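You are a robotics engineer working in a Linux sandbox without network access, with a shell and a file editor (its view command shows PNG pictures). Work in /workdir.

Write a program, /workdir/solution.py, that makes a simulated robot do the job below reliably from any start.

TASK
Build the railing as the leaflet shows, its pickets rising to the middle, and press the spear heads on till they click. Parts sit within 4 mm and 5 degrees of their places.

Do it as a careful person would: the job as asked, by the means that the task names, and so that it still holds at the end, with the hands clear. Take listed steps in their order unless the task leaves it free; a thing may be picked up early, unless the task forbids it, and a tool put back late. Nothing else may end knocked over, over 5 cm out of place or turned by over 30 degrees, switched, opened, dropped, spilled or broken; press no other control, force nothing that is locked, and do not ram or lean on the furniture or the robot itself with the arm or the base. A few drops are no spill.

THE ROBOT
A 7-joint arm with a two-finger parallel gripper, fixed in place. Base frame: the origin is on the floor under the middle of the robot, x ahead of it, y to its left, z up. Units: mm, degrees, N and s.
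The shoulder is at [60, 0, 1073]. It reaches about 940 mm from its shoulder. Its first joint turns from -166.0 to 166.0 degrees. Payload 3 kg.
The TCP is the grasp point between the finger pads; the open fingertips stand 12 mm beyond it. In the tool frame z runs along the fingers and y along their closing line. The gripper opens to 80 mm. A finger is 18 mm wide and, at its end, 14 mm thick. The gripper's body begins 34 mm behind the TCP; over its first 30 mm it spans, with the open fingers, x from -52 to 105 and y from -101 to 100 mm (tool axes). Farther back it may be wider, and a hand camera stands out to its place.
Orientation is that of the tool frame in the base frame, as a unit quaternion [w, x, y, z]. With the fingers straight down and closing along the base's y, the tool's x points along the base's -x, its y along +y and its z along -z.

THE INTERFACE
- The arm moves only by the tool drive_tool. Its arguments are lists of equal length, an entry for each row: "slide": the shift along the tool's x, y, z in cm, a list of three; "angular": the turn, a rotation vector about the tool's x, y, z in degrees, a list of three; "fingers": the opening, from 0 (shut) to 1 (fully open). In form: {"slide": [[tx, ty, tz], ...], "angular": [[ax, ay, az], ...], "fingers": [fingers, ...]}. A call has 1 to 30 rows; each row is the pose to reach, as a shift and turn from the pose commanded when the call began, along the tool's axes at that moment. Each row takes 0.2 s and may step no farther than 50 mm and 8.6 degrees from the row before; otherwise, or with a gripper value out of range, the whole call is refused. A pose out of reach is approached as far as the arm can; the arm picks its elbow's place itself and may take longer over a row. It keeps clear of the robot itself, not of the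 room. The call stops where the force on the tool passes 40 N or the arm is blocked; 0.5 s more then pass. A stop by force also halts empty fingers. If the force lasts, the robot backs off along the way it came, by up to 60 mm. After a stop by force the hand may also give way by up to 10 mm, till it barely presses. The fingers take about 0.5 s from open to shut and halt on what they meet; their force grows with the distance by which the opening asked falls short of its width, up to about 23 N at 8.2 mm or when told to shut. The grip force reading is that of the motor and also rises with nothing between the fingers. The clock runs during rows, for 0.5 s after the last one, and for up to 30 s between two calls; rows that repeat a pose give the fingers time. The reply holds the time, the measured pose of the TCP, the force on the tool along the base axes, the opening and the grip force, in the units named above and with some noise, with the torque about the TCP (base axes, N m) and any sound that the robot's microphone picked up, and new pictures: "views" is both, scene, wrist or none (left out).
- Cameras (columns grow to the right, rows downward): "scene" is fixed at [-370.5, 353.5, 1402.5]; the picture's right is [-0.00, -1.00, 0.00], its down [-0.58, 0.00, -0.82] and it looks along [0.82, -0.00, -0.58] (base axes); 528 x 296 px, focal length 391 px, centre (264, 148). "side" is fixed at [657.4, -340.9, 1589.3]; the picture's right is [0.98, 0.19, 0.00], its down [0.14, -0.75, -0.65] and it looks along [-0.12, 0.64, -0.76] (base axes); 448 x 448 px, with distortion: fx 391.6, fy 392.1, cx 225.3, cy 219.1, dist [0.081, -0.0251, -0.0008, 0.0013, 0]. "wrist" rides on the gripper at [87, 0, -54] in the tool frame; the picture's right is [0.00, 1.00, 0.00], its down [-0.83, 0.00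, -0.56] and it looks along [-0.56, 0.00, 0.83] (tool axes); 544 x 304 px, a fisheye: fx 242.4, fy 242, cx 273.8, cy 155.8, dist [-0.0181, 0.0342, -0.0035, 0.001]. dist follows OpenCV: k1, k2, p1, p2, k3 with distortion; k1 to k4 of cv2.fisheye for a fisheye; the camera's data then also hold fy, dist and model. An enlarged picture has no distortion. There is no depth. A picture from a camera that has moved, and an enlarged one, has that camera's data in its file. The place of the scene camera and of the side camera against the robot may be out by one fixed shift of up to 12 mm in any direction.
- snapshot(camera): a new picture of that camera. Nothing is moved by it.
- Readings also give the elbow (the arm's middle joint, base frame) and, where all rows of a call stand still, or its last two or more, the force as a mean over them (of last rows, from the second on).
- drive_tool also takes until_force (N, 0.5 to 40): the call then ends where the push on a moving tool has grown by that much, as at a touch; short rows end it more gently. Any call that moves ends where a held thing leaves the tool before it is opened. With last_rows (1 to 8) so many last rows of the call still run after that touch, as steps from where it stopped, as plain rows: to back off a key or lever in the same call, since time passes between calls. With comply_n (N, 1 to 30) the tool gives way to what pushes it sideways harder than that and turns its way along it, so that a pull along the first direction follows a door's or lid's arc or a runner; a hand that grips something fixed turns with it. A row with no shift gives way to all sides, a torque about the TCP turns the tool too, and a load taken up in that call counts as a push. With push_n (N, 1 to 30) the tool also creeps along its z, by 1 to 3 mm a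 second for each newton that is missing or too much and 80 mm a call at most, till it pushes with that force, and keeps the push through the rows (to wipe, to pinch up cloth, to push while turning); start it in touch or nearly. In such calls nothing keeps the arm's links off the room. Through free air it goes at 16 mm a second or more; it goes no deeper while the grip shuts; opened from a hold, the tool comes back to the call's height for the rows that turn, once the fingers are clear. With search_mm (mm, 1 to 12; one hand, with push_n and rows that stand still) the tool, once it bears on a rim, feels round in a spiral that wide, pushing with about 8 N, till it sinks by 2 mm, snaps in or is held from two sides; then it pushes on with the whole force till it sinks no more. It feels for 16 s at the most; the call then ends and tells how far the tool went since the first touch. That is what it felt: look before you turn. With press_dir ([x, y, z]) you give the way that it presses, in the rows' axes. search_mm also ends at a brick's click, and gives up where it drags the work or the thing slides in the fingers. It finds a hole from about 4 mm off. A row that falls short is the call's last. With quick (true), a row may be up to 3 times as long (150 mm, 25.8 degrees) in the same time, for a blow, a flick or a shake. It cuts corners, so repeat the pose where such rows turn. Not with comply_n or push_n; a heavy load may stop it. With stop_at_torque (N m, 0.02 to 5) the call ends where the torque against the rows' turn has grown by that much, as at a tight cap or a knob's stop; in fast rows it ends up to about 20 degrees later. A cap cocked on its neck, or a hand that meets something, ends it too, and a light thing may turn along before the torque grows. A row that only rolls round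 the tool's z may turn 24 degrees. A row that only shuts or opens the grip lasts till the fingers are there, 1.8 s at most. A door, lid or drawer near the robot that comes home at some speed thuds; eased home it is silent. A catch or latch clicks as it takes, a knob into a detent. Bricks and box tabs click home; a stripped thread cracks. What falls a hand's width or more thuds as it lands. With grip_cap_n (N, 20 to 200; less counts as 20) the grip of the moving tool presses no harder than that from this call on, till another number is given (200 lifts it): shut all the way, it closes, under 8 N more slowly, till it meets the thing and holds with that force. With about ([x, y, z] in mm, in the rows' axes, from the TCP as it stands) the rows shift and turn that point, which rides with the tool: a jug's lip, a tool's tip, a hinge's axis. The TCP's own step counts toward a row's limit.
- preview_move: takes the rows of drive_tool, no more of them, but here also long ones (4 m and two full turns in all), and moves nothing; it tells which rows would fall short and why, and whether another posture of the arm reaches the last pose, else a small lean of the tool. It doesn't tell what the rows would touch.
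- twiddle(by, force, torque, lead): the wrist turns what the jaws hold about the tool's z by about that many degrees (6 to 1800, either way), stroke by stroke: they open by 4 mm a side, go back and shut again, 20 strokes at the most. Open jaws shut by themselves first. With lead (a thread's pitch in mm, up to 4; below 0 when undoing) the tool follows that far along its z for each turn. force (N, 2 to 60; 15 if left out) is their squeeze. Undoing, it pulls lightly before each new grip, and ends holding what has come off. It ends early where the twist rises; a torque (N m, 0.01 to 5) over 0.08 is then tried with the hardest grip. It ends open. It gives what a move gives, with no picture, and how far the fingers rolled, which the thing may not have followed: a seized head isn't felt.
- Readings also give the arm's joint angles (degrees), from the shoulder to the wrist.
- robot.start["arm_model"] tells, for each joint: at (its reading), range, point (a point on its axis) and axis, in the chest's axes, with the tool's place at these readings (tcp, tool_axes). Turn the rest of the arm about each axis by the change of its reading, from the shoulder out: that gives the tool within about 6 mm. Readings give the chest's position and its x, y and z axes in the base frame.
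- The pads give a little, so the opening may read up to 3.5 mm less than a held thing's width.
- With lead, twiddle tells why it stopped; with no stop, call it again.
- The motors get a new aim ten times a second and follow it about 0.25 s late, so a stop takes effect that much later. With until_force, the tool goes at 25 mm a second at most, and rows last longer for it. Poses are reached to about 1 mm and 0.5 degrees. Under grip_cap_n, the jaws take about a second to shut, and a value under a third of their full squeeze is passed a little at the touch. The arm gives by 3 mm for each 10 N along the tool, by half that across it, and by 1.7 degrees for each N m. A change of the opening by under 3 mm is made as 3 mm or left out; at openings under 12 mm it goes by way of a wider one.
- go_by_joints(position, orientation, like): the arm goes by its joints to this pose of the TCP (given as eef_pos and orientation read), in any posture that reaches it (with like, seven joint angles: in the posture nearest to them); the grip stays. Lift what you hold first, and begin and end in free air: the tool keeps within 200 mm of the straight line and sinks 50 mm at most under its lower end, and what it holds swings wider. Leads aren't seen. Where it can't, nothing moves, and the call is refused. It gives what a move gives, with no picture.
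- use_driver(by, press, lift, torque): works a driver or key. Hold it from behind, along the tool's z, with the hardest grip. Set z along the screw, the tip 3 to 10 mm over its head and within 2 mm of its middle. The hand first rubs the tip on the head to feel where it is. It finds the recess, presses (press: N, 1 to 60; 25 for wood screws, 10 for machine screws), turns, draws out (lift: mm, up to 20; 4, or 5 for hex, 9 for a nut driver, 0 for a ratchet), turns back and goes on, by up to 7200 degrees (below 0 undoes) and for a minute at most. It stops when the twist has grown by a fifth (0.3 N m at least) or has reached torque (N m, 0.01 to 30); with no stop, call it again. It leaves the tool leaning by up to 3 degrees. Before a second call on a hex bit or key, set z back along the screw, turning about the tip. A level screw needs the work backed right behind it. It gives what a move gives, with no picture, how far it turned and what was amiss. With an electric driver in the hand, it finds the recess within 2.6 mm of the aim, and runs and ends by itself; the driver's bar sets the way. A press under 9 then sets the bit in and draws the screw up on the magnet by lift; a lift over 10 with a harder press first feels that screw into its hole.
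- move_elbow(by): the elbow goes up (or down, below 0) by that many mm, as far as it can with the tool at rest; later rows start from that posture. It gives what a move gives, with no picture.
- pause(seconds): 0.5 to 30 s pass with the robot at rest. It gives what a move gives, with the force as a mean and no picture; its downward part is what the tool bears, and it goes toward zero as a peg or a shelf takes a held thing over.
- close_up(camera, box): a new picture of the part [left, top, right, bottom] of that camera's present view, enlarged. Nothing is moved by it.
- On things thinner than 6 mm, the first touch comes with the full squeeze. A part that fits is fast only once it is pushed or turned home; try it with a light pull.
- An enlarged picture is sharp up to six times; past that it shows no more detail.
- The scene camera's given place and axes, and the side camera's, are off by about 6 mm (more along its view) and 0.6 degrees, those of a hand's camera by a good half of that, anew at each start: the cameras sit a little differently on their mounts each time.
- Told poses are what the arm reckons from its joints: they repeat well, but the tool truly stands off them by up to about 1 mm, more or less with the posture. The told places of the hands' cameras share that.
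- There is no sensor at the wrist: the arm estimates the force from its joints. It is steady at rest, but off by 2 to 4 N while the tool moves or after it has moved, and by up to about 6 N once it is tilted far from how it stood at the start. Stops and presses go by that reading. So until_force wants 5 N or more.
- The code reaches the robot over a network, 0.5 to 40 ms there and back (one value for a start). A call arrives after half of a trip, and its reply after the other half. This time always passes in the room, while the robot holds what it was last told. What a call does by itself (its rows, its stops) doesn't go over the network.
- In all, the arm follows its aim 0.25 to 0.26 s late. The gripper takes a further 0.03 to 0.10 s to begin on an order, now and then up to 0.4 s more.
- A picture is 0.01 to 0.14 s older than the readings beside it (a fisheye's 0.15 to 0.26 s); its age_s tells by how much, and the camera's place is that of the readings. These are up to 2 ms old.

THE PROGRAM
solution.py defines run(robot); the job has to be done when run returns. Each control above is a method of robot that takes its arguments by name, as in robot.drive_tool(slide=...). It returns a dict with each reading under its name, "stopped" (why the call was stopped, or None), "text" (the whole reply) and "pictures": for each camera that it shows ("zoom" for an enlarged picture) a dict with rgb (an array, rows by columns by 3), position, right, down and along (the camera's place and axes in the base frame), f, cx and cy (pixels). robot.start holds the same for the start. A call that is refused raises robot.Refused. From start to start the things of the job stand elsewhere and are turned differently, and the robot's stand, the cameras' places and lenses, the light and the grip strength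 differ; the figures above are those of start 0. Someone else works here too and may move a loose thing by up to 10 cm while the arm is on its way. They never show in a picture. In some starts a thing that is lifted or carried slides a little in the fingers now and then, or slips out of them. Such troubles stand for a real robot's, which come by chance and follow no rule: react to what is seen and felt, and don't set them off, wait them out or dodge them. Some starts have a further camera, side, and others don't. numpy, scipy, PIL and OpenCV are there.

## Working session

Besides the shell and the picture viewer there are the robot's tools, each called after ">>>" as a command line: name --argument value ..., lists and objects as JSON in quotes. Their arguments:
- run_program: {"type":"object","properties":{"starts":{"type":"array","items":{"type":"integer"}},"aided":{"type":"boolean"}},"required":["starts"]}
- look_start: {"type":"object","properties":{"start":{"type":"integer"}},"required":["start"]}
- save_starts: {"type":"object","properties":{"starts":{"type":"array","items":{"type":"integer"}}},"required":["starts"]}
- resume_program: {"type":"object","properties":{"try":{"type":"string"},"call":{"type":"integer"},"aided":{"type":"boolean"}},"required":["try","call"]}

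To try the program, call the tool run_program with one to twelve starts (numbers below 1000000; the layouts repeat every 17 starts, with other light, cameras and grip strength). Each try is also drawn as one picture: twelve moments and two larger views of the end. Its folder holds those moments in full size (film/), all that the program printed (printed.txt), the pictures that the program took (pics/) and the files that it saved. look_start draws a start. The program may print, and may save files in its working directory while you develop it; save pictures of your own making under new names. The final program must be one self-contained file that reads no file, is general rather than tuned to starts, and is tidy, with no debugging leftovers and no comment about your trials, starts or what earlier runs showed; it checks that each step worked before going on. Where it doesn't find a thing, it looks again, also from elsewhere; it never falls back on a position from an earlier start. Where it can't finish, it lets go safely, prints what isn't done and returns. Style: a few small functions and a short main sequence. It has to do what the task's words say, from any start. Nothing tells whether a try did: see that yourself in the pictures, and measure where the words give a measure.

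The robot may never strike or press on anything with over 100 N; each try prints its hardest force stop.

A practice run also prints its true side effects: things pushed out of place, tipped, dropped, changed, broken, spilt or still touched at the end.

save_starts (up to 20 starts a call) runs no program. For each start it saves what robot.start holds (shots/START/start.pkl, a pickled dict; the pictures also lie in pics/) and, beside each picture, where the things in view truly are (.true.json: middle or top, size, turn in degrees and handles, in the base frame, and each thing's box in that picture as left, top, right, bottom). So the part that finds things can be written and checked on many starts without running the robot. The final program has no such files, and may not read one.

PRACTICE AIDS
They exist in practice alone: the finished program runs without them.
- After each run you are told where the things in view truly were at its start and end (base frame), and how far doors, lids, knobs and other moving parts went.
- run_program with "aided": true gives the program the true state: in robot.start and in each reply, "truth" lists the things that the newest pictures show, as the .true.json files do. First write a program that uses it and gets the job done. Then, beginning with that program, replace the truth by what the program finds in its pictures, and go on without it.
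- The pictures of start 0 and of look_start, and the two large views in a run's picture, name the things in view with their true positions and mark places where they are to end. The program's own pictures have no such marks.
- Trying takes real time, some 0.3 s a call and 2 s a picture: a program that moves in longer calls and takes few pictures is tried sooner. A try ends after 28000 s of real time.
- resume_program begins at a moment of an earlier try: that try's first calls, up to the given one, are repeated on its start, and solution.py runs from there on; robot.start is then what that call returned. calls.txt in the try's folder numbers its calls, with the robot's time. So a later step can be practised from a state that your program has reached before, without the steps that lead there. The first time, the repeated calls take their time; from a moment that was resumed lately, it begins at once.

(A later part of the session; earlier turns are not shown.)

```bash
cd /workdir && cat src/00_head.py src/05_dev.py src/10_shape.py src/20_parts.py src/25_hand.py
```

```text
"""Builds the border railing of the leaflet.

Every part is known by its shape. Its pose is measured by fitting that shape to the edges in the
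wrist camera's pictures: before it is picked, while it is held over its place, and once it is left
there. Grips are chosen from many by reach and by room for the arm. Units are mm, degrees and N.
"""
import itertools
from collections import namedtuple
from functools import cache, cached_property

import cv2
import numpy as np
from numpy.linalg import inv as inverse
from scipy.spatial import ConvexHull, KDTree
from scipy.spatial.transform import Rotation


# ---------------------------------------------------------------- poses

def pose(turn=np.eye(3), place=(0, 0, 0)):
    T = np.eye(4)
    T[:3, :3], T[:3, 3] = turn, place
    return T


def shift(x=0.0, y=0.0, z=0.0):
    return pose(place=(x, y, z))


def spin(axis, degrees):
    c, s = np.cos(np.radians(degrees)), np.sin(np.radians(degrees))
    i, j = {"x": (1, 2), "y": (2, 0), "z": (0, 1)}[axis]
    T = np.eye(4)
    T[i, i], T[i, j], T[j, i], T[j, j] = c, -s, s, c
    return T


def nudge(v):
    """The pose of a shift v[:3] and a rotation vector v[3:]."""
    return pose(cv2.Rodrigues(np.radians(np.asarray(v[3:], float)))[0], v[:3])


def apart(A, B):
    """The nudge that takes A to B, in A's axes."""
    D = inverse(A) @ B
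    return np.r_[D[:3, 3], Rotation.from_matrix(D[:3, :3]).as_rotvec(degrees=True)]


def carry(T, points):
    return np.asarray(points, float) @ T[:3, :3].T + T[:3, 3]


def heading(v):
    return np.degrees(np.arctan2(v[1], v[0]))


def wrap(angle, period=360):
    return (angle + period / 2) % period - period / 2


def length(v):
    return np.linalg.norm(v, axis=-1)


import pickle, time  #DEV
np.set_printoptions(precision=2, suppress=True, linewidth=200)  #DEV
PICS, LOGFILE, ARMS = [], [], []  #DEV
SKIP = ('clock', 'eef_pos', 'orientation', 'force', 'torque', 'finger_gap', 'finger_force', 'joint angles', 'elbow', 'chest position', 'chest axes', "joints allow a turn about the tool's z of")  #DEV
def log(*a):  #DEV
    if not LOGFILE: LOGFILE.append(open('log.txt', 'w'))  #DEV
    print(*[round(float(x), 2) if isinstance(x, (float, np.floating)) else x for x in a], file=LOGFILE[0], flush=True)  #DEV
def note_move(arm, T):  #DEV
    r = arm.reply  #DEV
    log('   mv', TRUTH.get('calls'), r['clock'], np.array(r['eef_pos']), 'err', apart(T, arm.measured), 'F', r['force'], 'gap', r['finger_gap'], r['finger_force'], 'q', arm.q.round().astype(int), r['stopped'] or '', *[l for l in r['text'].split('\n') if l.split(':')[0] not in SKIP])  #DEV
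def note_view(arm, view, picture):  #DEV
    view.number = len(PICS); PICS.append(0)  #DEV
    w = ARMS[0]; state = dict(things=[(t.kind.name, t.T, t is w.held, bool(t.place)) for t in w.things], hold=w.hold, truth=TRUTH.get('now'))  #DEV
    with open('pics.pkl', 'ab') as f: pickle.dump((dict(picture, state=state, rgb=cv2.imencode('.png', picture['rgb'])[1]), view.opening, arm.lens, arm.table_tint, arm.reply['clock']), f)  #DEV
    log('   pic', view.number, 'f', view.f)  #DEV
TRUTH = {}  #DEV
class Spy:  #DEV
    def __init__(self, robot): self.robot, self.calls = robot, 0  #DEV
    def __getattr__(self, name):  #DEV
        f = getattr(self.robot, name)  #DEV
        if name in ('start', 'Refused'): return f  #DEV
        def call(**k):  #DEV
            self.calls += 1; TRUTH['calls'] = self.calls; r = f(**k)  #DEV
            if r.get('truth'): TRUTH['now'] = r['truth']  #DEV
            return r  #DEV
        return call  #DEV
def truly(kind, T):  #DEV
    m = carry(T, kind.shape.middle); c = [t for t in TRUTH.get('now', []) if t['name'].endswith(kind.name)]  #DEV
    if not c: return ''  #DEV
    t = min(c, key=lambda t: length(m - t['centre']))  #DEV
    return f"TRUE {(m - t['centre']).round(1)} tilt {t['tilt']}" if length(m - t['centre']) < 120 else ''  #DEV
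def note_things(work):  #DEV
    log('things', {k.name: sum(t.kind is k for t in work.things) - n for k, n in STOCK.items() if sum(t.kind is k for t in work.things) != n}, 'z', work.table.centre[2], 'cpu', time.process_time())  #DEV
    with open('things.pkl', 'ab') as f: pickle.dump(([(t.kind.name, t.T) for t in work.things], work.table.T, work.table.half, work.table.centre), f)  #DEV
# ---------------------------------------------------------------- shapes

CROSSWISE = [[1, 2], [0, 2], [0, 1]]        # for each axis, the other two


def box(x0, x1, y0, y1, z0, z1):
    return np.array(list(itertools.product((x0, x1), (y0, y1), (z0, z1))), float)


def square(width, z, x=0.0):
    return np.array([(x + i * width / 2, j * width / 2, z) for i, j in ((1, 1), (-1, 1), (-1, -1), (1, -1))])


def circle(width, z, x=0.0, y=0.0, corners=32):
    a = np.arange(corners) * 2 * np.pi / corners
    return np.c_[x + width / 2 * np.cos(a), y + width / 2 * np.sin(a), np.full(corners, z)]


def stack(section, *levels):
    return np.vstack([section(width, z) for width, z in levels])


class Shape:
    """A thing made of convex solids, with outlines (corners, facing along z) drawn on it.

    points lie on its edges, skin all over it, core inside it (outside a bore along z) and halo round it.
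    """

    def __init__(self, solids, outlines=(), step=2.0, bore=0.0):
        self.solids, self.corners, self.step, self.planes, edges, faces = solids, np.vstack(solids), step, [], [], []
        for corners in solids:
            hull = ConvexHull(corners)
            faces += [strewn(triangle, 2 * step) for triangle in corners[hull.simplices]]
            self.planes.append(np.unique(hull.equations.round(4), axis=0))
            for i, (face, neighbours) in enumerate(zip(hull.simplices, hull.neighbors)):
                for k, j in enumerate(neighbours):
                    if j > i and hull.equations[i, :3] @ hull.equations[j, :3] < 0.9999:
                        edges.append((*corners[np.delete(face, k)], *hull.equations[[i, j], :3]))
        for corners, facing in outlines:
            edges += [(a, b, (0, 0, facing), (0, 0, 0)) for a, b in zip(corners, np.roll(corners, 1, 0))]
        rows, dense = [], []
        for a, b, one, other in edges:
            count = max(1, round(min(length(b - a) / step, 3 * np.sqrt(length(b - a) / step))))
            rows += [(a + (b - a) * (k + 0.5) / count, (b - a) / length(b - a), one, other) for k in range(count)]
            dense.append(np.linspace(a, b, 2 + int(length(b - a) / step)))
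        self.points, self.ways, self.one, self.other = np.array(rows, float).transpose(1, 0, 2)
        self.sharp = np.sum(self.one * self.other, 1) < 0.9
        self.low, self.high = self.corners.min(0), self.corners.max(0)
        self.middle, self.radius = (self.low + self.high) / 2, length(self.high - self.low) / 2
        cloud = np.random.default_rng(0).uniform(self.low - 8 * step, self.high + 8 * step, (20000, 3))
        depth = np.maximum(self.gap(cloud), bore / 2 - length(cloud[:, :2]))
        self.core, self.halo = cloud[depth < -0.4 * step], cloud[(depth > 3 * step) & (depth < 7 * step)]
        self.skin = np.vstack([thinned(np.vstack([self.corners, *dense]), 2 * step), thinned(np.vstack(faces), min(4 * step, 12))])

    def hides(self, eye, points):
        """Which of the points lie behind this thing, seen from the eye."""
        hidden = np.zeros(len(points), bool)
        for planes in self.planes:
            out = planes[:, :3] @ eye + planes[:, 3] + 0.15
            rate = (points - eye) @ planes[:, :3].T
            cross = -out / np.where(abs(rate) < 1e-9, 1e-9, rate)
            enter = np.where(rate < 0, cross, 0).max(1)
            hidden |= np.maximum(enter, 0) < np.where(rate >= 0, cross, 1).min(1).clip(max=1)
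        return hidden

    def lift_over(self, points, up, margins):
        """How far this thing must go along up to be clear of the points by their margins, and to stay so."""
        lift = 0.0
        for planes in self.planes:
            rate = planes[:, :3] @ up + 1e-9
            cross = (points @ planes[:, :3].T + planes[:, 3] - margins[:, None]) / rate
            leave, enter = cross[:, rate < 0].min(1), cross[:, rate > 0].max(1)
            lift = leave[leave > enter].max(initial=lift)
        return lift

    def gap(self, points):
        """How far each point lies outside this thing, at the least."""
        return np.min([(points @ planes[:, :3].T + planes[:, 3]).max(-1) for planes in self.planes], 0)


def strewn(triangle, spacing):
    """Points all over a triangle, no further apart than spacing."""
    n = 1 + int(length(triangle - np.roll(triangle, 1, 0)).max() / spacing)
    i, j = np.triu_indices(n + 1)
    return np.c_[i, j - i, n - j] @ triangle / n


def thinned(points, cell):
    return points[np.unique(np.floor(points / cell), axis=0, return_index=True)[1]]


# ---------------------------------------------------------------- the parts

PITCH, SEAT, BEAM = 64, 12, 38        # bottom rail: holes apart, their floor, its top
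HOLES = [PITCH * k for k in range(-2, 3)]
SLOTS = [42 * k for k in range(-2, 3)]        # of the picket stand
UPRIGHT, LYING, FLIPPED = np.eye(4), spin("y", 90), spin("x", 180)
QUARTERS = [spin("z", a) for a in (0, 90, 180, 270)]
EIGHTHS = [turn @ way for way in (UPRIGHT, FLIPPED) for turn in QUARTERS]


class Kind:
    """A sort of thing: how it looks, which turns leave it the same, and how it rests on the table.

    The first of its rests is the usual one; halts are the poses in which it may be put down on the way.
    """

    def __init__(self, name, shape, colour, rests, turns=QUARTERS[::2], halts=()):
        self.name, self.shape, self.colour, self.turns = name, shape, colour, np.array(turns)
        self.rests, self.halts = rests, []
        for T in [turn @ halt for halt in halts for turn in QUARTERS]:
            if not any(np.allclose(T @ turn, other) for turn in turns for other in self.halts):
                self.halts.append(T)


def picket(name, size):
    shape = Shape([stack(square, (10, 0), (10, size - 7), (4, size))])
    return Kind(name, shape, "iron", [shift(z=5) @ LYING], QUARTERS, [shift(z=5) @ LYING, UPRIGHT])


def holes(width, z, facing=1):
    return [(square(width, z, x), facing) for x in HOLES]


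def flange(side):
    return np.vstack([box(-150, 150, 7.2 * side, 12 * side, 4.7, 8.2),
                      box(-148.5, 148.5, 8.7 * side, 10.5 * side, 9.7, 9.7)])


BASE = Kind("bottom rail", Shape(
    [box(-160, 160, -13, 13, 6, BEAM), box(120, 160, -70, 70, 0, 6), box(-160, -120, -70, 70, 0, 6)],
    holes(14.3, BEAM) + [(circle(9, 6, x, y, 12), 1) for x in (-140, 140) for y in (-52, 52)]), "red", [UPRIGHT])
PICKETS = SHORT, MEDIUM, LONG = picket("short picket", 170), picket("medium picket", 190), picket("long picket", 210)
COLLAR_RESTS = [shift(z=25), shift(z=15) @ LYING]
COLLAR = Kind("collar", Shape(
    [stack(circle, (24.2, 25 * s), (24.2, 20 * s), (19.5, 14 * s)) for s in (1, -1)]
    + [stack(circle, (19.5, -14), (27.5, -8), (30, -3.5), (30, 3.5), (27.5, 8), (19.5, 14))],
    [(square(13.2, 25 * s), s) for s in (1, -1)], 1.5),
    "brass", COLLAR_RESTS, EIGHTHS, COLLAR_RESTS)
CHANNEL = Kind("channel rail", Shape(
    [box(-150, 150, -12, 12, 0, 4.7), flange(1), flange(-1)], holes(14.2, 4.7) + holes(12, 0, -1)),
    "red", [shift(z=14), UPRIGHT], halts=[UPRIGHT])
RING_RESTS = [shift(z=33.5) @ spin("x", 90), shift(z=25.5) @ spin("x", 90), shift(z=6)]
RING = Kind("ring", Shape(
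    [stack(circle, (51, -5.9), (51, 5.9))], [(circle(45, 5.9 * s), s) for s in (1, -1)], 1.5, bore=45),
    "iron", RING_RESTS, [spin("z", a) @ way for way in (UPRIGHT, FLIPPED) for a in range(0, 360, 5)], RING_RESTS[1:])
FLAT = Kind("flat rail", Shape([box(-150, 150, -12, 12, -2.5, 2.5)], holes(13.7, 2.5) + holes(13.7, -2.5, -1)),
            "iron", [shift(z=16.5), shift(z=2.5)], EIGHTHS[::2], [shift(z=2.5)])
SPEAR_RESTS = [shift(z=8.4) @ spin("y", 89), UPRIGHT]
SPEAR = Kind("spear head", Shape(
    [stack(square, (16.7, 0), (16.7, 20)), stack(square, (17.1, 20), (17.1, 23), (8, 26)),
     stack(square, (8, 26), (18, 34), (2.4, 58))], [(square(13, 0), -1)], 1.0),
    "brass", SPEAR_RESTS, QUARTERS, SPEAR_RESTS)

LEAFLET = Kind("leaflet", Shape([np.array([(x, y, z) for x in (-211, 211) for y, z in ((0, 0), (150, 263), (198, 0))])],
                                step=6.0), "paper", [UPRIGHT], [UPRIGHT])
STAND = Kind("picket stand", Shape([box(-105, 105, -40, 40, 0, 35)], step=3.0), "wood", [UPRIGHT])
CRADLES = Kind("ring stand", Shape(
    [box(-72, 72, -45, 45, 0, 8)] + [box(x - 23, x + 23, y + 6.7 * s, y + 10.7 * s, 8, 14)
                                     for x in (-42, 42) for y in (-28, 28) for s in (1, -1)]), "wood", [UPRIGHT])
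TRESTLE = Kind("trestle", Shape([box(x - 7.5, x + 7.5, -47, 47, 0, 14) for x in (-90, 90)] + [box(-90, 90, -8, 8, 0, 10)]),
               "wood", [UPRIGHT])
POINTED = (SPEAR, *PICKETS)        # these look different from their two ends


# ---------------------------------------------------------------- the hand and its grips

LENS = shift(87, 0, -54) @ spin("y", -34.26) @ spin("z", 90)        # the wrist camera in the tool's axes
PALM = Shape([np.vstack([box(-20, 20, -101, 100, -34, -34), box(-32, 32, -104, 102, -126, -85)])], step=6.0)
FITTINGS = Shape([box(-52, -25, -21, 21, -88, -44), carry(LENS, box(-14, 14, -14, 14, -30, 0)),
                  np.vstack([box(20, 30, -9, 9, -112, -94), box(86, 104, -9, 9, -84, -68)])], step=6.0)
PAD = np.array([[(8.9, 2, 9.3), (8.9, 9.45, 9.3)], [(8.9, 9.45, 9.3), (8.9, 9.45, -6.3)],      # edges of a black pad
                [(8.9, 7.95, -6.3), (-8.7, 8.25, -5.8)], [(-8.7, 2, -5.8), (-8.7, 8.25, -5.8)]])


@cache
def fingers(opening):
    half = opening / 2
    return Shape([np.vstack([box(-9, 9, s * half, s * (half + 14), -6, 12),
                             box(-10.5, 10.5, s * (half + 3), s * (half + 26), -40, -30)]) for s in (1, -1)], step=6.0)


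def pad_edges(opening):
    """Points on the edges of both pads, and the edges' directions there."""
    ends = np.vstack([(PAD + (0, opening / 2, 0)) * (1, side, 1) for side in (1, -1)])
    spans = ends[:, 1] - ends[:, 0]
    points = ends[:, 0] + np.linspace(0.15, 0.85, 10)[:, None, None] * spans
    return points.reshape(-1, 3), np.tile(spans / length(spans)[:, None], (10, 1))


def hand_pose(place, bearing, tilt=0.0, roll=0.0):
    """The tool pointing down, then tilted towards the bearing; that lowers its camera unless roll is 180."""
    return shift(*place) @ spin("z", bearing) @ spin("y", 180 - tilt) @ spin("z", roll)


class Grip:
    """A way to hold a thing: the tool's pose in the thing's axes, the width held, and a cost for being less sure."""

    def __init__(self, hold, width, cost=0.0):
        self.hold, self.width, self.cost, self.opening = hold, width, cost, round(width) + 11


def grips_at(frame, width, tilts, cost=0.0, yaws=(0,), floor=np.inf):
    """Grips at a frame's origin, from above in its axes, drawn back so that the fingertips clear a floor that far below."""
    grips = []
    for tilt, yaw in itertools.product(tilts, yaws):
        slant = np.radians(abs(tilt))
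        back = max(0, 12 * np.cos(slant) + 9 * np.sin(slant) + 1.6 - floor)
        grips.append(Grip(frame @ hand_pose((0, 0, back), yaw, tilt), width, cost + abs(tilt) / 200))
    return grips


def picket_grips(kind):
    top, middle = shift(z=kind.shape.high[2] - 15), shift(z=kind.shape.middle[2] + 10) @ LYING
    return (grips_at(top, 10, (0, 10, -10, 20, -20, 30, -30)) + grips_at(top, 10, (-40, 40, 50), 0.6)
            + grips_at(middle, 10, (-28, -15, 0, 15), 1.5, BOTH_WAYS, floor=5)
            + [grip for x in (-45, -25, 30, 55) for grip in grips_at(middle @ shift(x), 10, (-25, 0), 2.5, BOTH_WAYS, floor=5)])


def rail_grips(on_trestle, on_table):
    """on_trestle and on_table tell how far below the rail's origin the fingertips may reach there."""
    return (grips_at(UPRIGHT, 24, (0, 8, -8), floor=on_trestle)
            + grips_at(UPRIGHT, 24, (20, -20, -35), 0.5, floor=on_trestle)
            + [grip for x in (-20, 20) for grip in grips_at(shift(x), 24, (0, 20, -20, -35), 1.5, floor=on_trestle)]
            + grips_at(UPRIGHT, 24, (0, -20), 1.0, floor=on_table))


BOTH_WAYS, EDGEWISE = (0, 180), spin("x", -90)
GRIPS = {kind: picket_grips(kind) for kind in PICKETS}
SIDES = [spin("z", yaw) for yaw in range(0, 90, 15)]        # of a collar
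GRIPS[COLLAR] = [grip for side in SIDES for grip in (
    grips_at(side @ shift(z=1), 30, (-20, -35, -45, -53))
    + grips_at(side @ shift(z=26), 24, (0, 20, -20, -35), 0.1)
    + grips_at(side @ shift(3, 0, 28), 24, (-45,), 0.6)
    + grips_at(side @ LYING @ shift(z=3), 30, (30, 15, 0, -20, -40), 1.2)                       # when it lies
    + grips_at(side @ LYING @ shift(z=3), 50, (0, -20, -40), 1.2, (90,)))]                      # by its ends
GRIPS[CHANNEL], GRIPS[FLAT] = rail_grips(2.6, 0), rail_grips(6, 2.5)
GRIPS[RING] = (grips_at(EDGEWISE @ shift(z=28), 11.8, (0,))                                     # by its faces
               + grips_at(EDGEWISE, 51, (0, -15, -30, -45), 0.5, (90, 270))                     # across it
               + grips_at(UPRIGHT, 51, (0, -20, -45, 31), 0.5, floor=6)
               + grips_at(shift(y=24), 3, (0, -20), 1.0, BOTH_WAYS, floor=6))                   # by its wall
GRIPS[SPEAR] = (grips_at(shift(z=11) @ LYING, 16.7, (-45, -40, -30, -20, -10, 0, 10), 0.0, BOTH_WAYS, floor=8.4)
                + grips_at(shift(z=29) @ LYING, 17.5, (-45, -30, 30), 0.6, BOTH_WAYS, floor=8.4)
                + grips_at(shift(z=29), 17.5, (0, 10, -10, 20, -20, 30, -30), 0.3)
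                + grips_at(shift(z=36), 17.5, (-25, -30, -35), 0.8)
                + grips_at(shift(z=29) @ EDGEWISE, 58, (0, -15, -30, -45), 0.8, BOTH_WAYS, floor=8.4))    # by its ends
```

```bash
cd /workdir && cat src/40_chain.py src/45_plan.py src/50_arm.py src/55_survey.py src/70_dev.py
```

```text
# ---------------------------------------------------------------- kinematics

class Chain:
    """The arm's kinematics, for many postures at once."""

    def __init__(self, start):
        model = start["arm_model"]
        chest = pose(np.array(start["chest axes"]).T, start["chest position"])
        self.at = np.array(model["at"])
        self.low, self.high = np.array(model["range"]).T
        self.low[[1, 3]] = -40, 32        # neither leant back nor stretched out
        self.points = carry(chest, model["point"])
        self.axes = np.array(model["axis"]) @ chest[:3, :3].T
        self.axes /= length(self.axes)[:, None]
        self.twists = np.zeros((7, 4, 4))
        self.twists[:, :3, :3] = np.cross(np.eye(3), self.axes[:, None])
        self.twists[:, :3, 3] = np.cross(self.points, self.axes)
        self.tool = chest @ pose(Rotation.from_matrix(np.array(model["tool_axes"]).T).as_matrix(), model["tcp"])
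        self.shoulder = self.points[0]
        elbow, wrist, forearm, side = self.points[3], self.points[4], self.axes[4], self.axes[5]
        balls = ([(3, elbow + s * self.axes[3], 62) for s in (-45, 45)]
                 + [(4, wrist - back * forearm + out * side, radius) for back, out, radius in
                    ((300, 0, 62), (220, 0, 62), (175, 45, 52), (120, 80, 38), (65, 90, 42), (0, 65, 65))]
                 + [(5, wrist, 60)] + [(5, carry(self.tool, (0, 0, z)), 58) for z in (-237, -197)]
                 + [(6, carry(self.tool, (0, 0, -140)), 50), (6, carry(self.tool, (0, -60, -125)), 32)])
        self.ball_links, self.ball_centres, self.ball_radii = map(np.array, zip(*balls))

    def links(self, q):
        """How each link has moved from the model's posture."""
        angles = np.radians(q - self.at)[..., None, None]
        turns = np.eye(4) + np.sin(angles) * self.twists + (1 - np.cos(angles)) * (self.twists @ self.twists)
        return np.stack(list(itertools.accumulate(turns.swapaxes(0, 1), np.matmul)), 1)

    def tools(self, q):
        return self.links(q)[:, -1] @ self.tool

    def balls(self, q):
        """The centres of balls that fill the arm from its elbow to its hand."""
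        links = self.links(q)[:, self.ball_links]
        return np.einsum("njab,jb->nja", links[..., :3, :3], self.ball_centres) + links[..., :3, 3]

    def strain(self, q):
        """The awkwardness of postures (joints near their ends, elbow aside), and its gradient."""
        low, high = np.exp((self.low - q) / 12), np.exp((q - self.high) / 12)
        aside = q * np.array([0, 0, 1, 0, 0.1, 0, 0]) / 90 ** 2 * 0.3
        return (low + high + aside * q).sum(-1), (high - low) / 12 + 2 * aside

    def solve(self, goals, q, rounds=45, ease=1500.0):
        """Postures that reach the goal poses, found from the postures q, and which of them do."""
        q = np.array(q, float)
        for k in range(rounds):
            links = self.links(q)
            tool = links[:, -1] @ self.tool
            axes = np.einsum("njab,jb->nja", links[..., :3, :3], self.axes)
            points = np.einsum("njab,jb->nja", links[..., :3, :3], self.points) + links[..., :3, 3]
            J = np.radians(np.concatenate([np.cross(axes, tool[:, None, :3, 3] - points), 200 * axes], 2))
            turn = Rotation.from_matrix(goals[:, :3, :3] @ tool[:, :3, :3].transpose(0, 2, 1)).as_rotvec()
            miss = np.c_[goals[:, :3, 3] - tool[:, :3, 3], 200 * turn]
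            drift = -self.strain(q)[1] * ease * (k < rounds - 8)
            drift /= np.maximum(1, abs(drift).max(1, keepdims=True) / 4)
            damping = (0.002 + 0.003 * length(miss))[:, None, None] * np.eye(6)
            wanted = miss - np.einsum("nja,nj->na", J, drift)
            step = drift + (J @ np.linalg.solve(J.transpose(0, 2, 1) @ J + damping, wanted[..., None]))[..., 0]
            q = np.clip(q + step / np.maximum(1, abs(step).max(1, keepdims=True) / 20), self.low + 1, self.high - 1)
        return q, length(miss) < 0.5

    def seeds(self, goals):
        """For each goal, postures to search from: the wrist straight, or turned to either side."""
        bearing = heading((goals[:, :3, 3] - self.shoulder).T)
        found = []
        for swing, elbow, twist in ((0, 0, 0), (-20, 25, 100), (20, -25, -100)):
            q = np.tile([0.0, 20, elbow, 110, twist, 50, 0], (len(goals), 1))
            q[:, 0] = bearing + swing
            off = self.tools(q)[:, :3, :3].transpose(0, 2, 1) @ goals[:, :3, :3]
            roll = np.degrees(np.arctan2(off[:, 1, 0] - off[:, 0, 1], off[:, 0, 0] + off[:, 1, 1]))
            middle = (self.low[6] + self.high[6]) / 2
            q[:, 6] = np.clip(middle + wrap(roll - middle), self.low[6] + 10, self.high[6] - 10)
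            found.append(q)
        return np.stack(found, 1)


# ---------------------------------------------------------------- planning

class Room:
    """The space that the table, some things on it, the wall behind it and the cameras' poles leave to the arm."""

    def __init__(self, chain, table, things, poles):
        self.chain, self.table, self.top = chain, table, table.centre[2]
        clouds = [(carry(T, shape.skin), 13 * (shape is LEAFLET.shape)) for shape, T in things]
        clouds += [(np.linspace((*pole[:2], self.top), pole, 40), 70) for pole in poles]
        sides = [table.T @ turn @ shift(table.half[k % 2] + 50) for k, turn in enumerate(QUARTERS)]
        back = max(sides, key=lambda side: side[:3, 0] @ (table.centre - chain.shoulder))
        clouds += [(carry(back, np.mgrid[:1, -700:700:30, :700:30].reshape(3, -1).T), 15)]
        self.points = np.vstack([points for points, _ in clouds])
        self.berths = np.concatenate([np.full(len(points), berth) for points, berth in clouds])
        self.tree, self.cells = KDTree(self.points), {}

    def lift(self, tool, opening, margin=0.0, held=None):
        """How far the hand, and what it holds (shape, pose in the tool), must be raised to be free from there up."""
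        bodies = [(fingers(opening), tool, 1.3), (PALM, tool, 3.0), (FITTINGS, tool, 3.0)]
        cell = tuple(np.round(tool[:2, 3] / 50) * 50)
        if cell not in self.cells:
            around = length(self.points[:, :2] - cell) < 270
            self.cells[cell] = np.float32([*self.points[around].T, self.berths[around]])
        lift = 0.0
        for shape, T, least in bodies + ([(held[0], tool @ held[1], 0.0)] if held else []):
            corners, keep = carry(T, shape.corners), least + margin
            (x0, y0, z0), (x1, y1, _) = (corners.min(0) - keep).tolist(), (corners.max(0) + keep).tolist()
            x, y, z, berth = self.cells[cell]
            near = self.cells[cell][:, (z + berth > z0) & (x + berth > x0) & (x - berth < x1) & (y + berth > y0) & (y - berth < y1)]
            lift = max(lift, self.top - z0)
            if near.size:
                lift = max(lift, shape.lift_over(carry(inverse(T), near[:3].T), T[2, :3], near[3] + keep))
        return lift

    def arm_gap(self, q):
        """How far the arm keeps off everything, its own stand included, in each posture."""
        centres = self.chain.balls(q)
        distance, nearest = self.tree.query(centres, distance_upper_bound=200)
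        distance = np.minimum(distance - np.r_[self.berths, 0][nearest], centres[..., 2] - self.top)
        stand = length(centres[:, -5:, :2] - self.chain.shoulder[:2]).min(1) - 230
        return np.minimum((distance - self.chain.ball_radii).min(1), stand)

    def passable(self, a, b, opening, held):
        q = np.linspace(a, b, 2 + int(abs(b - a) @ (1, 1, 0.7, 0.7, 0.3, 0.4, 0.15) / 1.5))
        return self.arm_gap(q).min() > 2 and all(self.lift(tool, opening, 12, held) == 0 for tool in self.chain.tools(q))

    def raised(self, q):
        """Postures that hold the tool higher and higher, drawn in where it would be out of reach."""
        tool = self.chain.tools(q[None])[0]
        inward = (self.chain.shoulder - tool[:3, 3])[:2]
        postures = [q]
        for up in (60, 130, 210, 300, 400):
            goals = np.array([shift(*inward / length(inward) * pull * up, up) @ tool for pull in (0, 0.2, 0.4, 0.7)])
            for ease in (0, 1500):
                found, reached = self.chain.solve(goals, [q] * 4, rounds=25, ease=ease)
                if reached.any():
                    postures.append(found[reached.argmax()])
                    break
        return postures

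    def route(self, start, end, opening, held):
        """The postures of the lowest free way from start to end, or None."""
        columns = self.raised(start), self.raised(end)

        @cache
        def free(side, i):
            foot, q = columns[side][0], columns[side][i]
            return i == 0 or self.passable(foot + (q - foot) / 4, q, opening, held)

        for i, j in sorted(np.ndindex(*map(len, columns)), key=sum):
            if free(0, i) and free(1, j) and self.passable(columns[0][i], columns[1][j], opening, held):
                return [columns[0][i]] * (i > 0) + [columns[1][j]] * (j > 0) + [end]
        return None


class Place:
    """Where a thing is taken or left: on the table, or on the bottom rail and then in its axes.

    The thing comes down to it from rise above, and may be let go slack above it.
    """

    def __init__(self, kind, T, rise=0.0, slack=2.0, base=None):
        self.kind, self.own, self.rise, self.slack, self.base = kind, T, rise, slack, base

    @property
    def T(self):
        return self.base.T @ self.own if self.base else self.own


Lane = namedtuple("Lane", "cost place grip hold top q")     # the hand comes down from top above place.T @ hold, in posture q


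def lanes(room, place, grips):
    """For each of the grips that can be used at a place, the best way to come down there."""
    chain, kind, drafts = room.chain, place.kind, []
    for grip in grips:
        for hold in kind.turns @ grip.hold:
            tool = place.T @ hold
            low = room.lift(tool, grip.opening) if tool[2, 2] < 0.2 else np.inf
            if low <= place.slack:
                tight = sum(room.lift(shift(z=low) @ tool, grip.opening, margin) > 2 * margin for margin in (3, 8))
                top = max(place.rise + 45, 65, room.lift(tool, 80, 16, (kind.shape, inverse(hold))))
                drafts.append(Lane(grip.cost + low / 60 + tight / 3 + 3 * abs(tool[2, 1]), place, grip, hold, top, np.linspace(low, top, 3)))
    if not drafts:
        return {}
    goals = np.array([[shift(z=up) @ place.T @ lane.hold for up in lane.q] for lane in drafts]).repeat(3, 0)
    q, works = chain.solve(goals[:, 0], chain.seeds(goals[::3, 0]).reshape(-1, 7))
    costs = np.where(works, 0.0, np.inf)
    for stop in range(3):
        live = np.isfinite(costs)
        if live.any():
            q[live], works = chain.solve(goals[live, stop], q[live], rounds=12, ease=0)
            gap = room.arm_gap(q[live])
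            costs[live] += np.where(works & (gap > 8), chain.strain(q[live])[0] / 3 + 3 / np.maximum(gap, 8), np.inf)
    found = [lane._replace(cost=lane.cost + costs[3 * i + k], q=q[3 * i + k]) for i, lane in enumerate(drafts) for k in range(3)]
    return {lane.grip: lane for lane in sorted(found, key=lambda lane: -lane.cost) if np.isfinite(lane.cost)}


def halts(room, kind):
    """Places on the table, in easy reach and far from everything, where a thing can be left to be gripped anew."""
    grid = carry(room.table.T, np.mgrid[-800:800:25, -800:800:25, :1].reshape(3, -1).T)
    grid = grid[room.table.inset(grid) > 50] * (1, 1, 0) + (0, 0, room.top)
    effort = abs(length((grid - room.chain.shoulder)[:, :2]) - 560) / 3
    clutter, places = KDTree(thinned(room.points[:, :2], 8)), []
    for rest in kind.halts:
        T = pose(room.table.T[:3, :3]) @ shift(*-carry(rest, kind.shape.middle)[:2]) @ rest
        covered = grid[:, None] + thinned(carry(T, kind.shape.skin) * (1, 1, 0), 25)
        space = np.minimum(clutter.query(covered[..., :2])[0], room.table.inset(covered)).min(1)
        merit = np.where(space > 25, np.minimum(space, 110) - effort, -np.inf)
        for _ in range(2):
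            if merit.max() > -np.inf:
                places.append(Place(kind, shift(*grid[merit.argmax()]) @ T))
                merit[length(grid - grid[merit.argmax()]) < 200] = -np.inf
    return places


def by_way_of_halts(room, kind, grips, onward):
    """Adds to the lanes onward (one for each grip) those to halts from which they can be reached."""
    stops = [lanes(room, place, grips) for place in halts(room, kind)]
    onward = dict(onward)
    for stop in stops + stops:
        rest = min((lane.cost + onward[grip].cost for grip, lane in stop.items() if grip in onward), default=np.inf)
        for grip, lane in stop.items():
            if lane.cost + rest + 2 < (onward[grip].cost if grip in onward else np.inf):
                onward[grip] = lane._replace(cost=lane.cost + rest + 2)
    return onward


def viewpoints(room, points, things):
    """Up to three postures, the best first, from which the camera shows most of the points, each from another side."""
    chain, middle = room.chain, (points.min(0) + points.max(0)) / 2
    focus = carry(LENS @ spin("x", 8), (0, 0, 190 + 0.7 * length(np.ptp(points, axis=0))))
    tools = [hand_pose(middle, bearing, tilt) @ shift(*-focus) for bearing in range(0, 360, 20) for tilt in (-15, 10, 25)]
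    tools = np.array([tool for tool in tools if room.lift(tool, 80, 20) == 0]).reshape(-1, 4, 4)
    q, works = chain.solve(tools, chain.seeds(tools)[:, 0])
    eyes = (tools @ LENS)[:, :3, 3]
    sides = (eyes - middle) / length(eyes - middle)[:, None]
    shown = np.array([unhidden(eye, points, things).sum() for eye in eyes])
    shown = shown / shown.max(initial=1)
    merit = np.where(works & (room.arm_gap(q) > 20), shown - abs(sides[:, 2] - 0.65) - chain.strain(q)[0] / 3, -np.inf)
    found = []
    while len(found) < 3 and merit.max(initial=-np.inf) > -np.inf:
        found.append(q[merit.argmax()])
        merit[sides @ sides[merit.argmax()] > 0.8] = -np.inf
    return found


def design(base):
    """The leaflet's steps after the bottom rail, each as the places of its parts."""
    row = [(kind, x, SEAT + kind.shape.high[2]) for kind, x in zip((SHORT, MEDIUM, LONG, MEDIUM, SHORT), HOLES)]
    highest = SEAT + LONG.shape.high[2]
    channel = BEAM + 50        # its underside, on the collars
    ring = channel + 4.7 + 25.5
    flat = ring + 25.5 + 2.5
    return [[Place(kind, shift(x, 0, SEAT), BEAM - SEAT, 12, base) for kind, x, _ in row],
            [Place(COLLAR, shift(x, 0, BEAM + 25), top - BEAM, top - BEAM - 18, base) for _, x, top in row[::2]],
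            [Place(CHANNEL, shift(z=channel), highest - channel, 100, base)],
            [Place(RING, shift(x + PITCH / 2, 0, ring) @ spin("x", 90), max(top, next_top) - ring + 12, 45, base)
             for (_, x, top), (_, _, next_top) in zip(row, row[1:])],
            [Place(FLAT, shift(z=flat), highest - flat + 2.5, 45, base)],
            [Place(SPEAR, shift(x, 0, top - 19), 19, 0, base) for _, x, top in row]]


# ---------------------------------------------------------------- moving and looking

class Arm:
    """The robot, driven by tool poses. T is the pose commanded; the wrist camera's place corrects the readings."""

    def __init__(self, robot):
        self.robot, self.reply, self.chain = robot, robot.start, Chain(robot.start)
        self.lens, self.table_tint, self.bias, self.sounds = LENS, None, np.zeros(3), ""
        self.T, self.opening = self.measured, self.gap

    @property
    def measured(self):
        w, x, y, z = self.reply["orientation"]
        return pose(Rotation.from_quat([x, y, z, w]).as_matrix(), self.reply["eef_pos"] + self.bias)

    @property
    def q(self):
        return np.array(self.reply["joint angles"])

    @property
    def gap(self):
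        return self.reply["finger_gap"]

    def ended(self, reply, T):
        """Takes in the reply to a move towards T, and tells whether the tool got there."""
        self.reply, self.sounds = reply, self.sounds + str(reply.get("heard", ""))
        arrived = not reply["stopped"] and "out of reach" not in reply["text"]
        self.T = T if arrived else self.measured
        note_move(self, T)  #DEV
        return arrived

    def move(self, *poses, opening=None, step=30.0, rests=0, **options):
        """Drives the tool straight through the poses, step mm a row; tells whether it got there."""
        self.opening, path = self.opening if opening is None else opening, []
        for A, B in zip((self.T, *poses), poses):
            way = apart(A, B)
            count = int(max(length(way[:3]) / step, length(way[3:]) / 7)) + 1
            path += [A @ nudge(way * (k + 1) / count) for k in range(count)]
        path += [(self.T, *poses)[-1]] * rests
        for first in range(0, len(path), 30):
            part = path[first:first + 30]
            rows = np.array([apart(self.T, T) for T in part])
            reply = self.robot.drive_tool(slide=(rows[:, :3] / 10).tolist(), angular=rows[:, 3:].tolist(),
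                                          fingers=[min(1.0, self.opening / 80)] * len(rows), views="none", **options)
            if not self.ended(reply, part[-1]):
                return False
        return True

    def fingers(self, opening):
        if opening != self.opening:
            self.move(opening=opening, rests=3)

    def swing(self, q, tries=2):
        """Goes to the posture q by the joints, in hops that bow little, or else in rows; tells whether it got there."""
        way = np.linspace(self.q, q, 9)
        tools = self.chain.tools(way)
        bow = tools[:, :3, 3] - np.linspace(*tools[[0, -1], :3, 3], 9)
        if length(bow).max() > 90 or bow[:, 2].min() < -25:
            return self.swing(way[4]) and self.swing(q)
        x, y, z, w = Rotation.from_matrix(tools[-1, :3, :3]).as_quat()
        try:
            return self.ended(self.robot.go_by_joints(position=(tools[-1, :3, 3] - self.bias).tolist(),
                                                      orientation=[w, x, y, z], like=q.tolist()), tools[-1])
        except self.robot.Refused:
            log('REFUSED', self.q, q)  #DEV
            return self.move(*tools[1:5], step=15) and (self.swing(q, tries - 1) if tries else self.move(*tools[5:], step=15))

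    def look(self, points=None):
        """A view at rest, enlarged so far as still shows the points."""
        self.reply, camera = self.robot.pause(seconds=0.5), self.robot.start["pictures"]["wrist"]
        centre, height = np.array([camera["cx"], camera["cy"]]), camera["rgb"].shape[0]
        low, side = np.array([centre[0] - 0.41 * height, 0]), 0.82 * height
        if points is not None:
            rays = carry(inverse(self.T @ self.lens), points)
            aside = length(rays[:, :2])[:, None] + 1e-6
            pixels = rays[:, :2] / aside * np.arctan2(aside, rays[:, 2:]) * camera["f"]
            pixels = np.clip(pixels, -height / 2, height / 2) + centre
            side = np.clip(np.ptp(pixels, axis=0).max() + 10, 0.35 * height, height)
            low = (pixels.min(0) + pixels.max(0) - side) / 2
            low[1] = np.clip(low[1], 0, height - side)
        picture = self.robot.close_up(camera="wrist", box=[int(v) for v in (*low, *(low + side))])["pictures"]["zoom"]
        view = View(picture, self.gap, self.lens, self.table_tint)
        self.T, self.bias = view.tool, view.tool[:3, 3] - self.reply["eef_pos"]
        note_view(self, view, picture)  #DEV
        return view


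def work_point(arm):
    """A point near the middle of the work: where the scene camera looks, at about a table's height."""
    camera = arm.robot.start["pictures"]["scene"]
    eye, along = np.array(camera["position"]), np.array(camera["along"])
    return eye + along * (arm.chain.shoulder[2] - 330 - eye[2]) / along[2]


def lookouts(arm, turn=0.0):
    """Postures high over the table from which the camera covers it: a near row and a far row."""
    shoulder = arm.chain.shoulder
    ahead = heading(work_point(arm) - shoulder) + turn
    rows = [(420, a, 0, 0) for a in (-36, -18, 0, 18, 36)] + [(640, a, 38, 180) for a in (28, 9, -9, -28)]
    goals = np.array([hand_pose(carry(shift(*shoulder) @ spin("z", ahead + a), (r, 0, 150)), ahead + a, tilt, roll)
                      for r, a, tilt, roll in rows])
    return arm.chain.solve(goals, arm.chain.seeds(goals)[:, 0])[0]


DROPS, STREAK = {}, [0, 0]  #DEV
def too_many(work, trouble):  #DEV
    n = len(work.built()); STREAK[:] = n, (STREAK[1] + 1 if n == STREAK[0] else 1)  #DEV
    return STREAK[1] > 3  #DEV
def plan_drops(work):  #DEV
    rng = DROPS['rng'] = np.random.default_rng(int(work.base.T[:2, 3] @ (1000, 10)) % 100000)  #DEV
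    for name, (chance, count) in MODE.items() if TRUTH.get('now') else ():  #DEV
        DROPS[name] = [0] * rng.integers(count) + [1] if rng.random() < chance else []  #DEV
def inject(work, tool=None, q=None):  #DEV
    if not work.held: return  #DEV
    arm, rng, todo = work.arm, DROPS['rng'], DROPS.get(work.held.kind.name.split()[-1], [])  #DEV
    if q is None: DROPS['now'] = todo.pop(0) if todo else 0  #DEV
    if not DROPS.get('now') or (q is None and rng.random() < (0.8 if work.held.kind in PICKETS else 0.6)): return  #DEV
    DROPS['now'] = 0  #DEV
    if q is None: arm.move(shift(z=rng.uniform(40, max(45, min(100, tool[2, 3] - arm.T[2, 3])))) @ arm.T, step=8)  #DEV
    else: arm.swing(arm.q + (q - arm.q) * rng.uniform(0.05, 0.5))  #DEV
    T = arm.T @ inverse(work.hold); log('INJECT', work.held.kind.name, 'lift' if q is None else 'carry', carry(T, work.held.kind.shape.middle), 'from', work.origin.place.T[:3, 3])  #DEV
    arm.fingers(round(work.width) + 6); arm.robot.pause(seconds=0.5); work.lose(work.held, 'was dropped for a test')  #DEV
```

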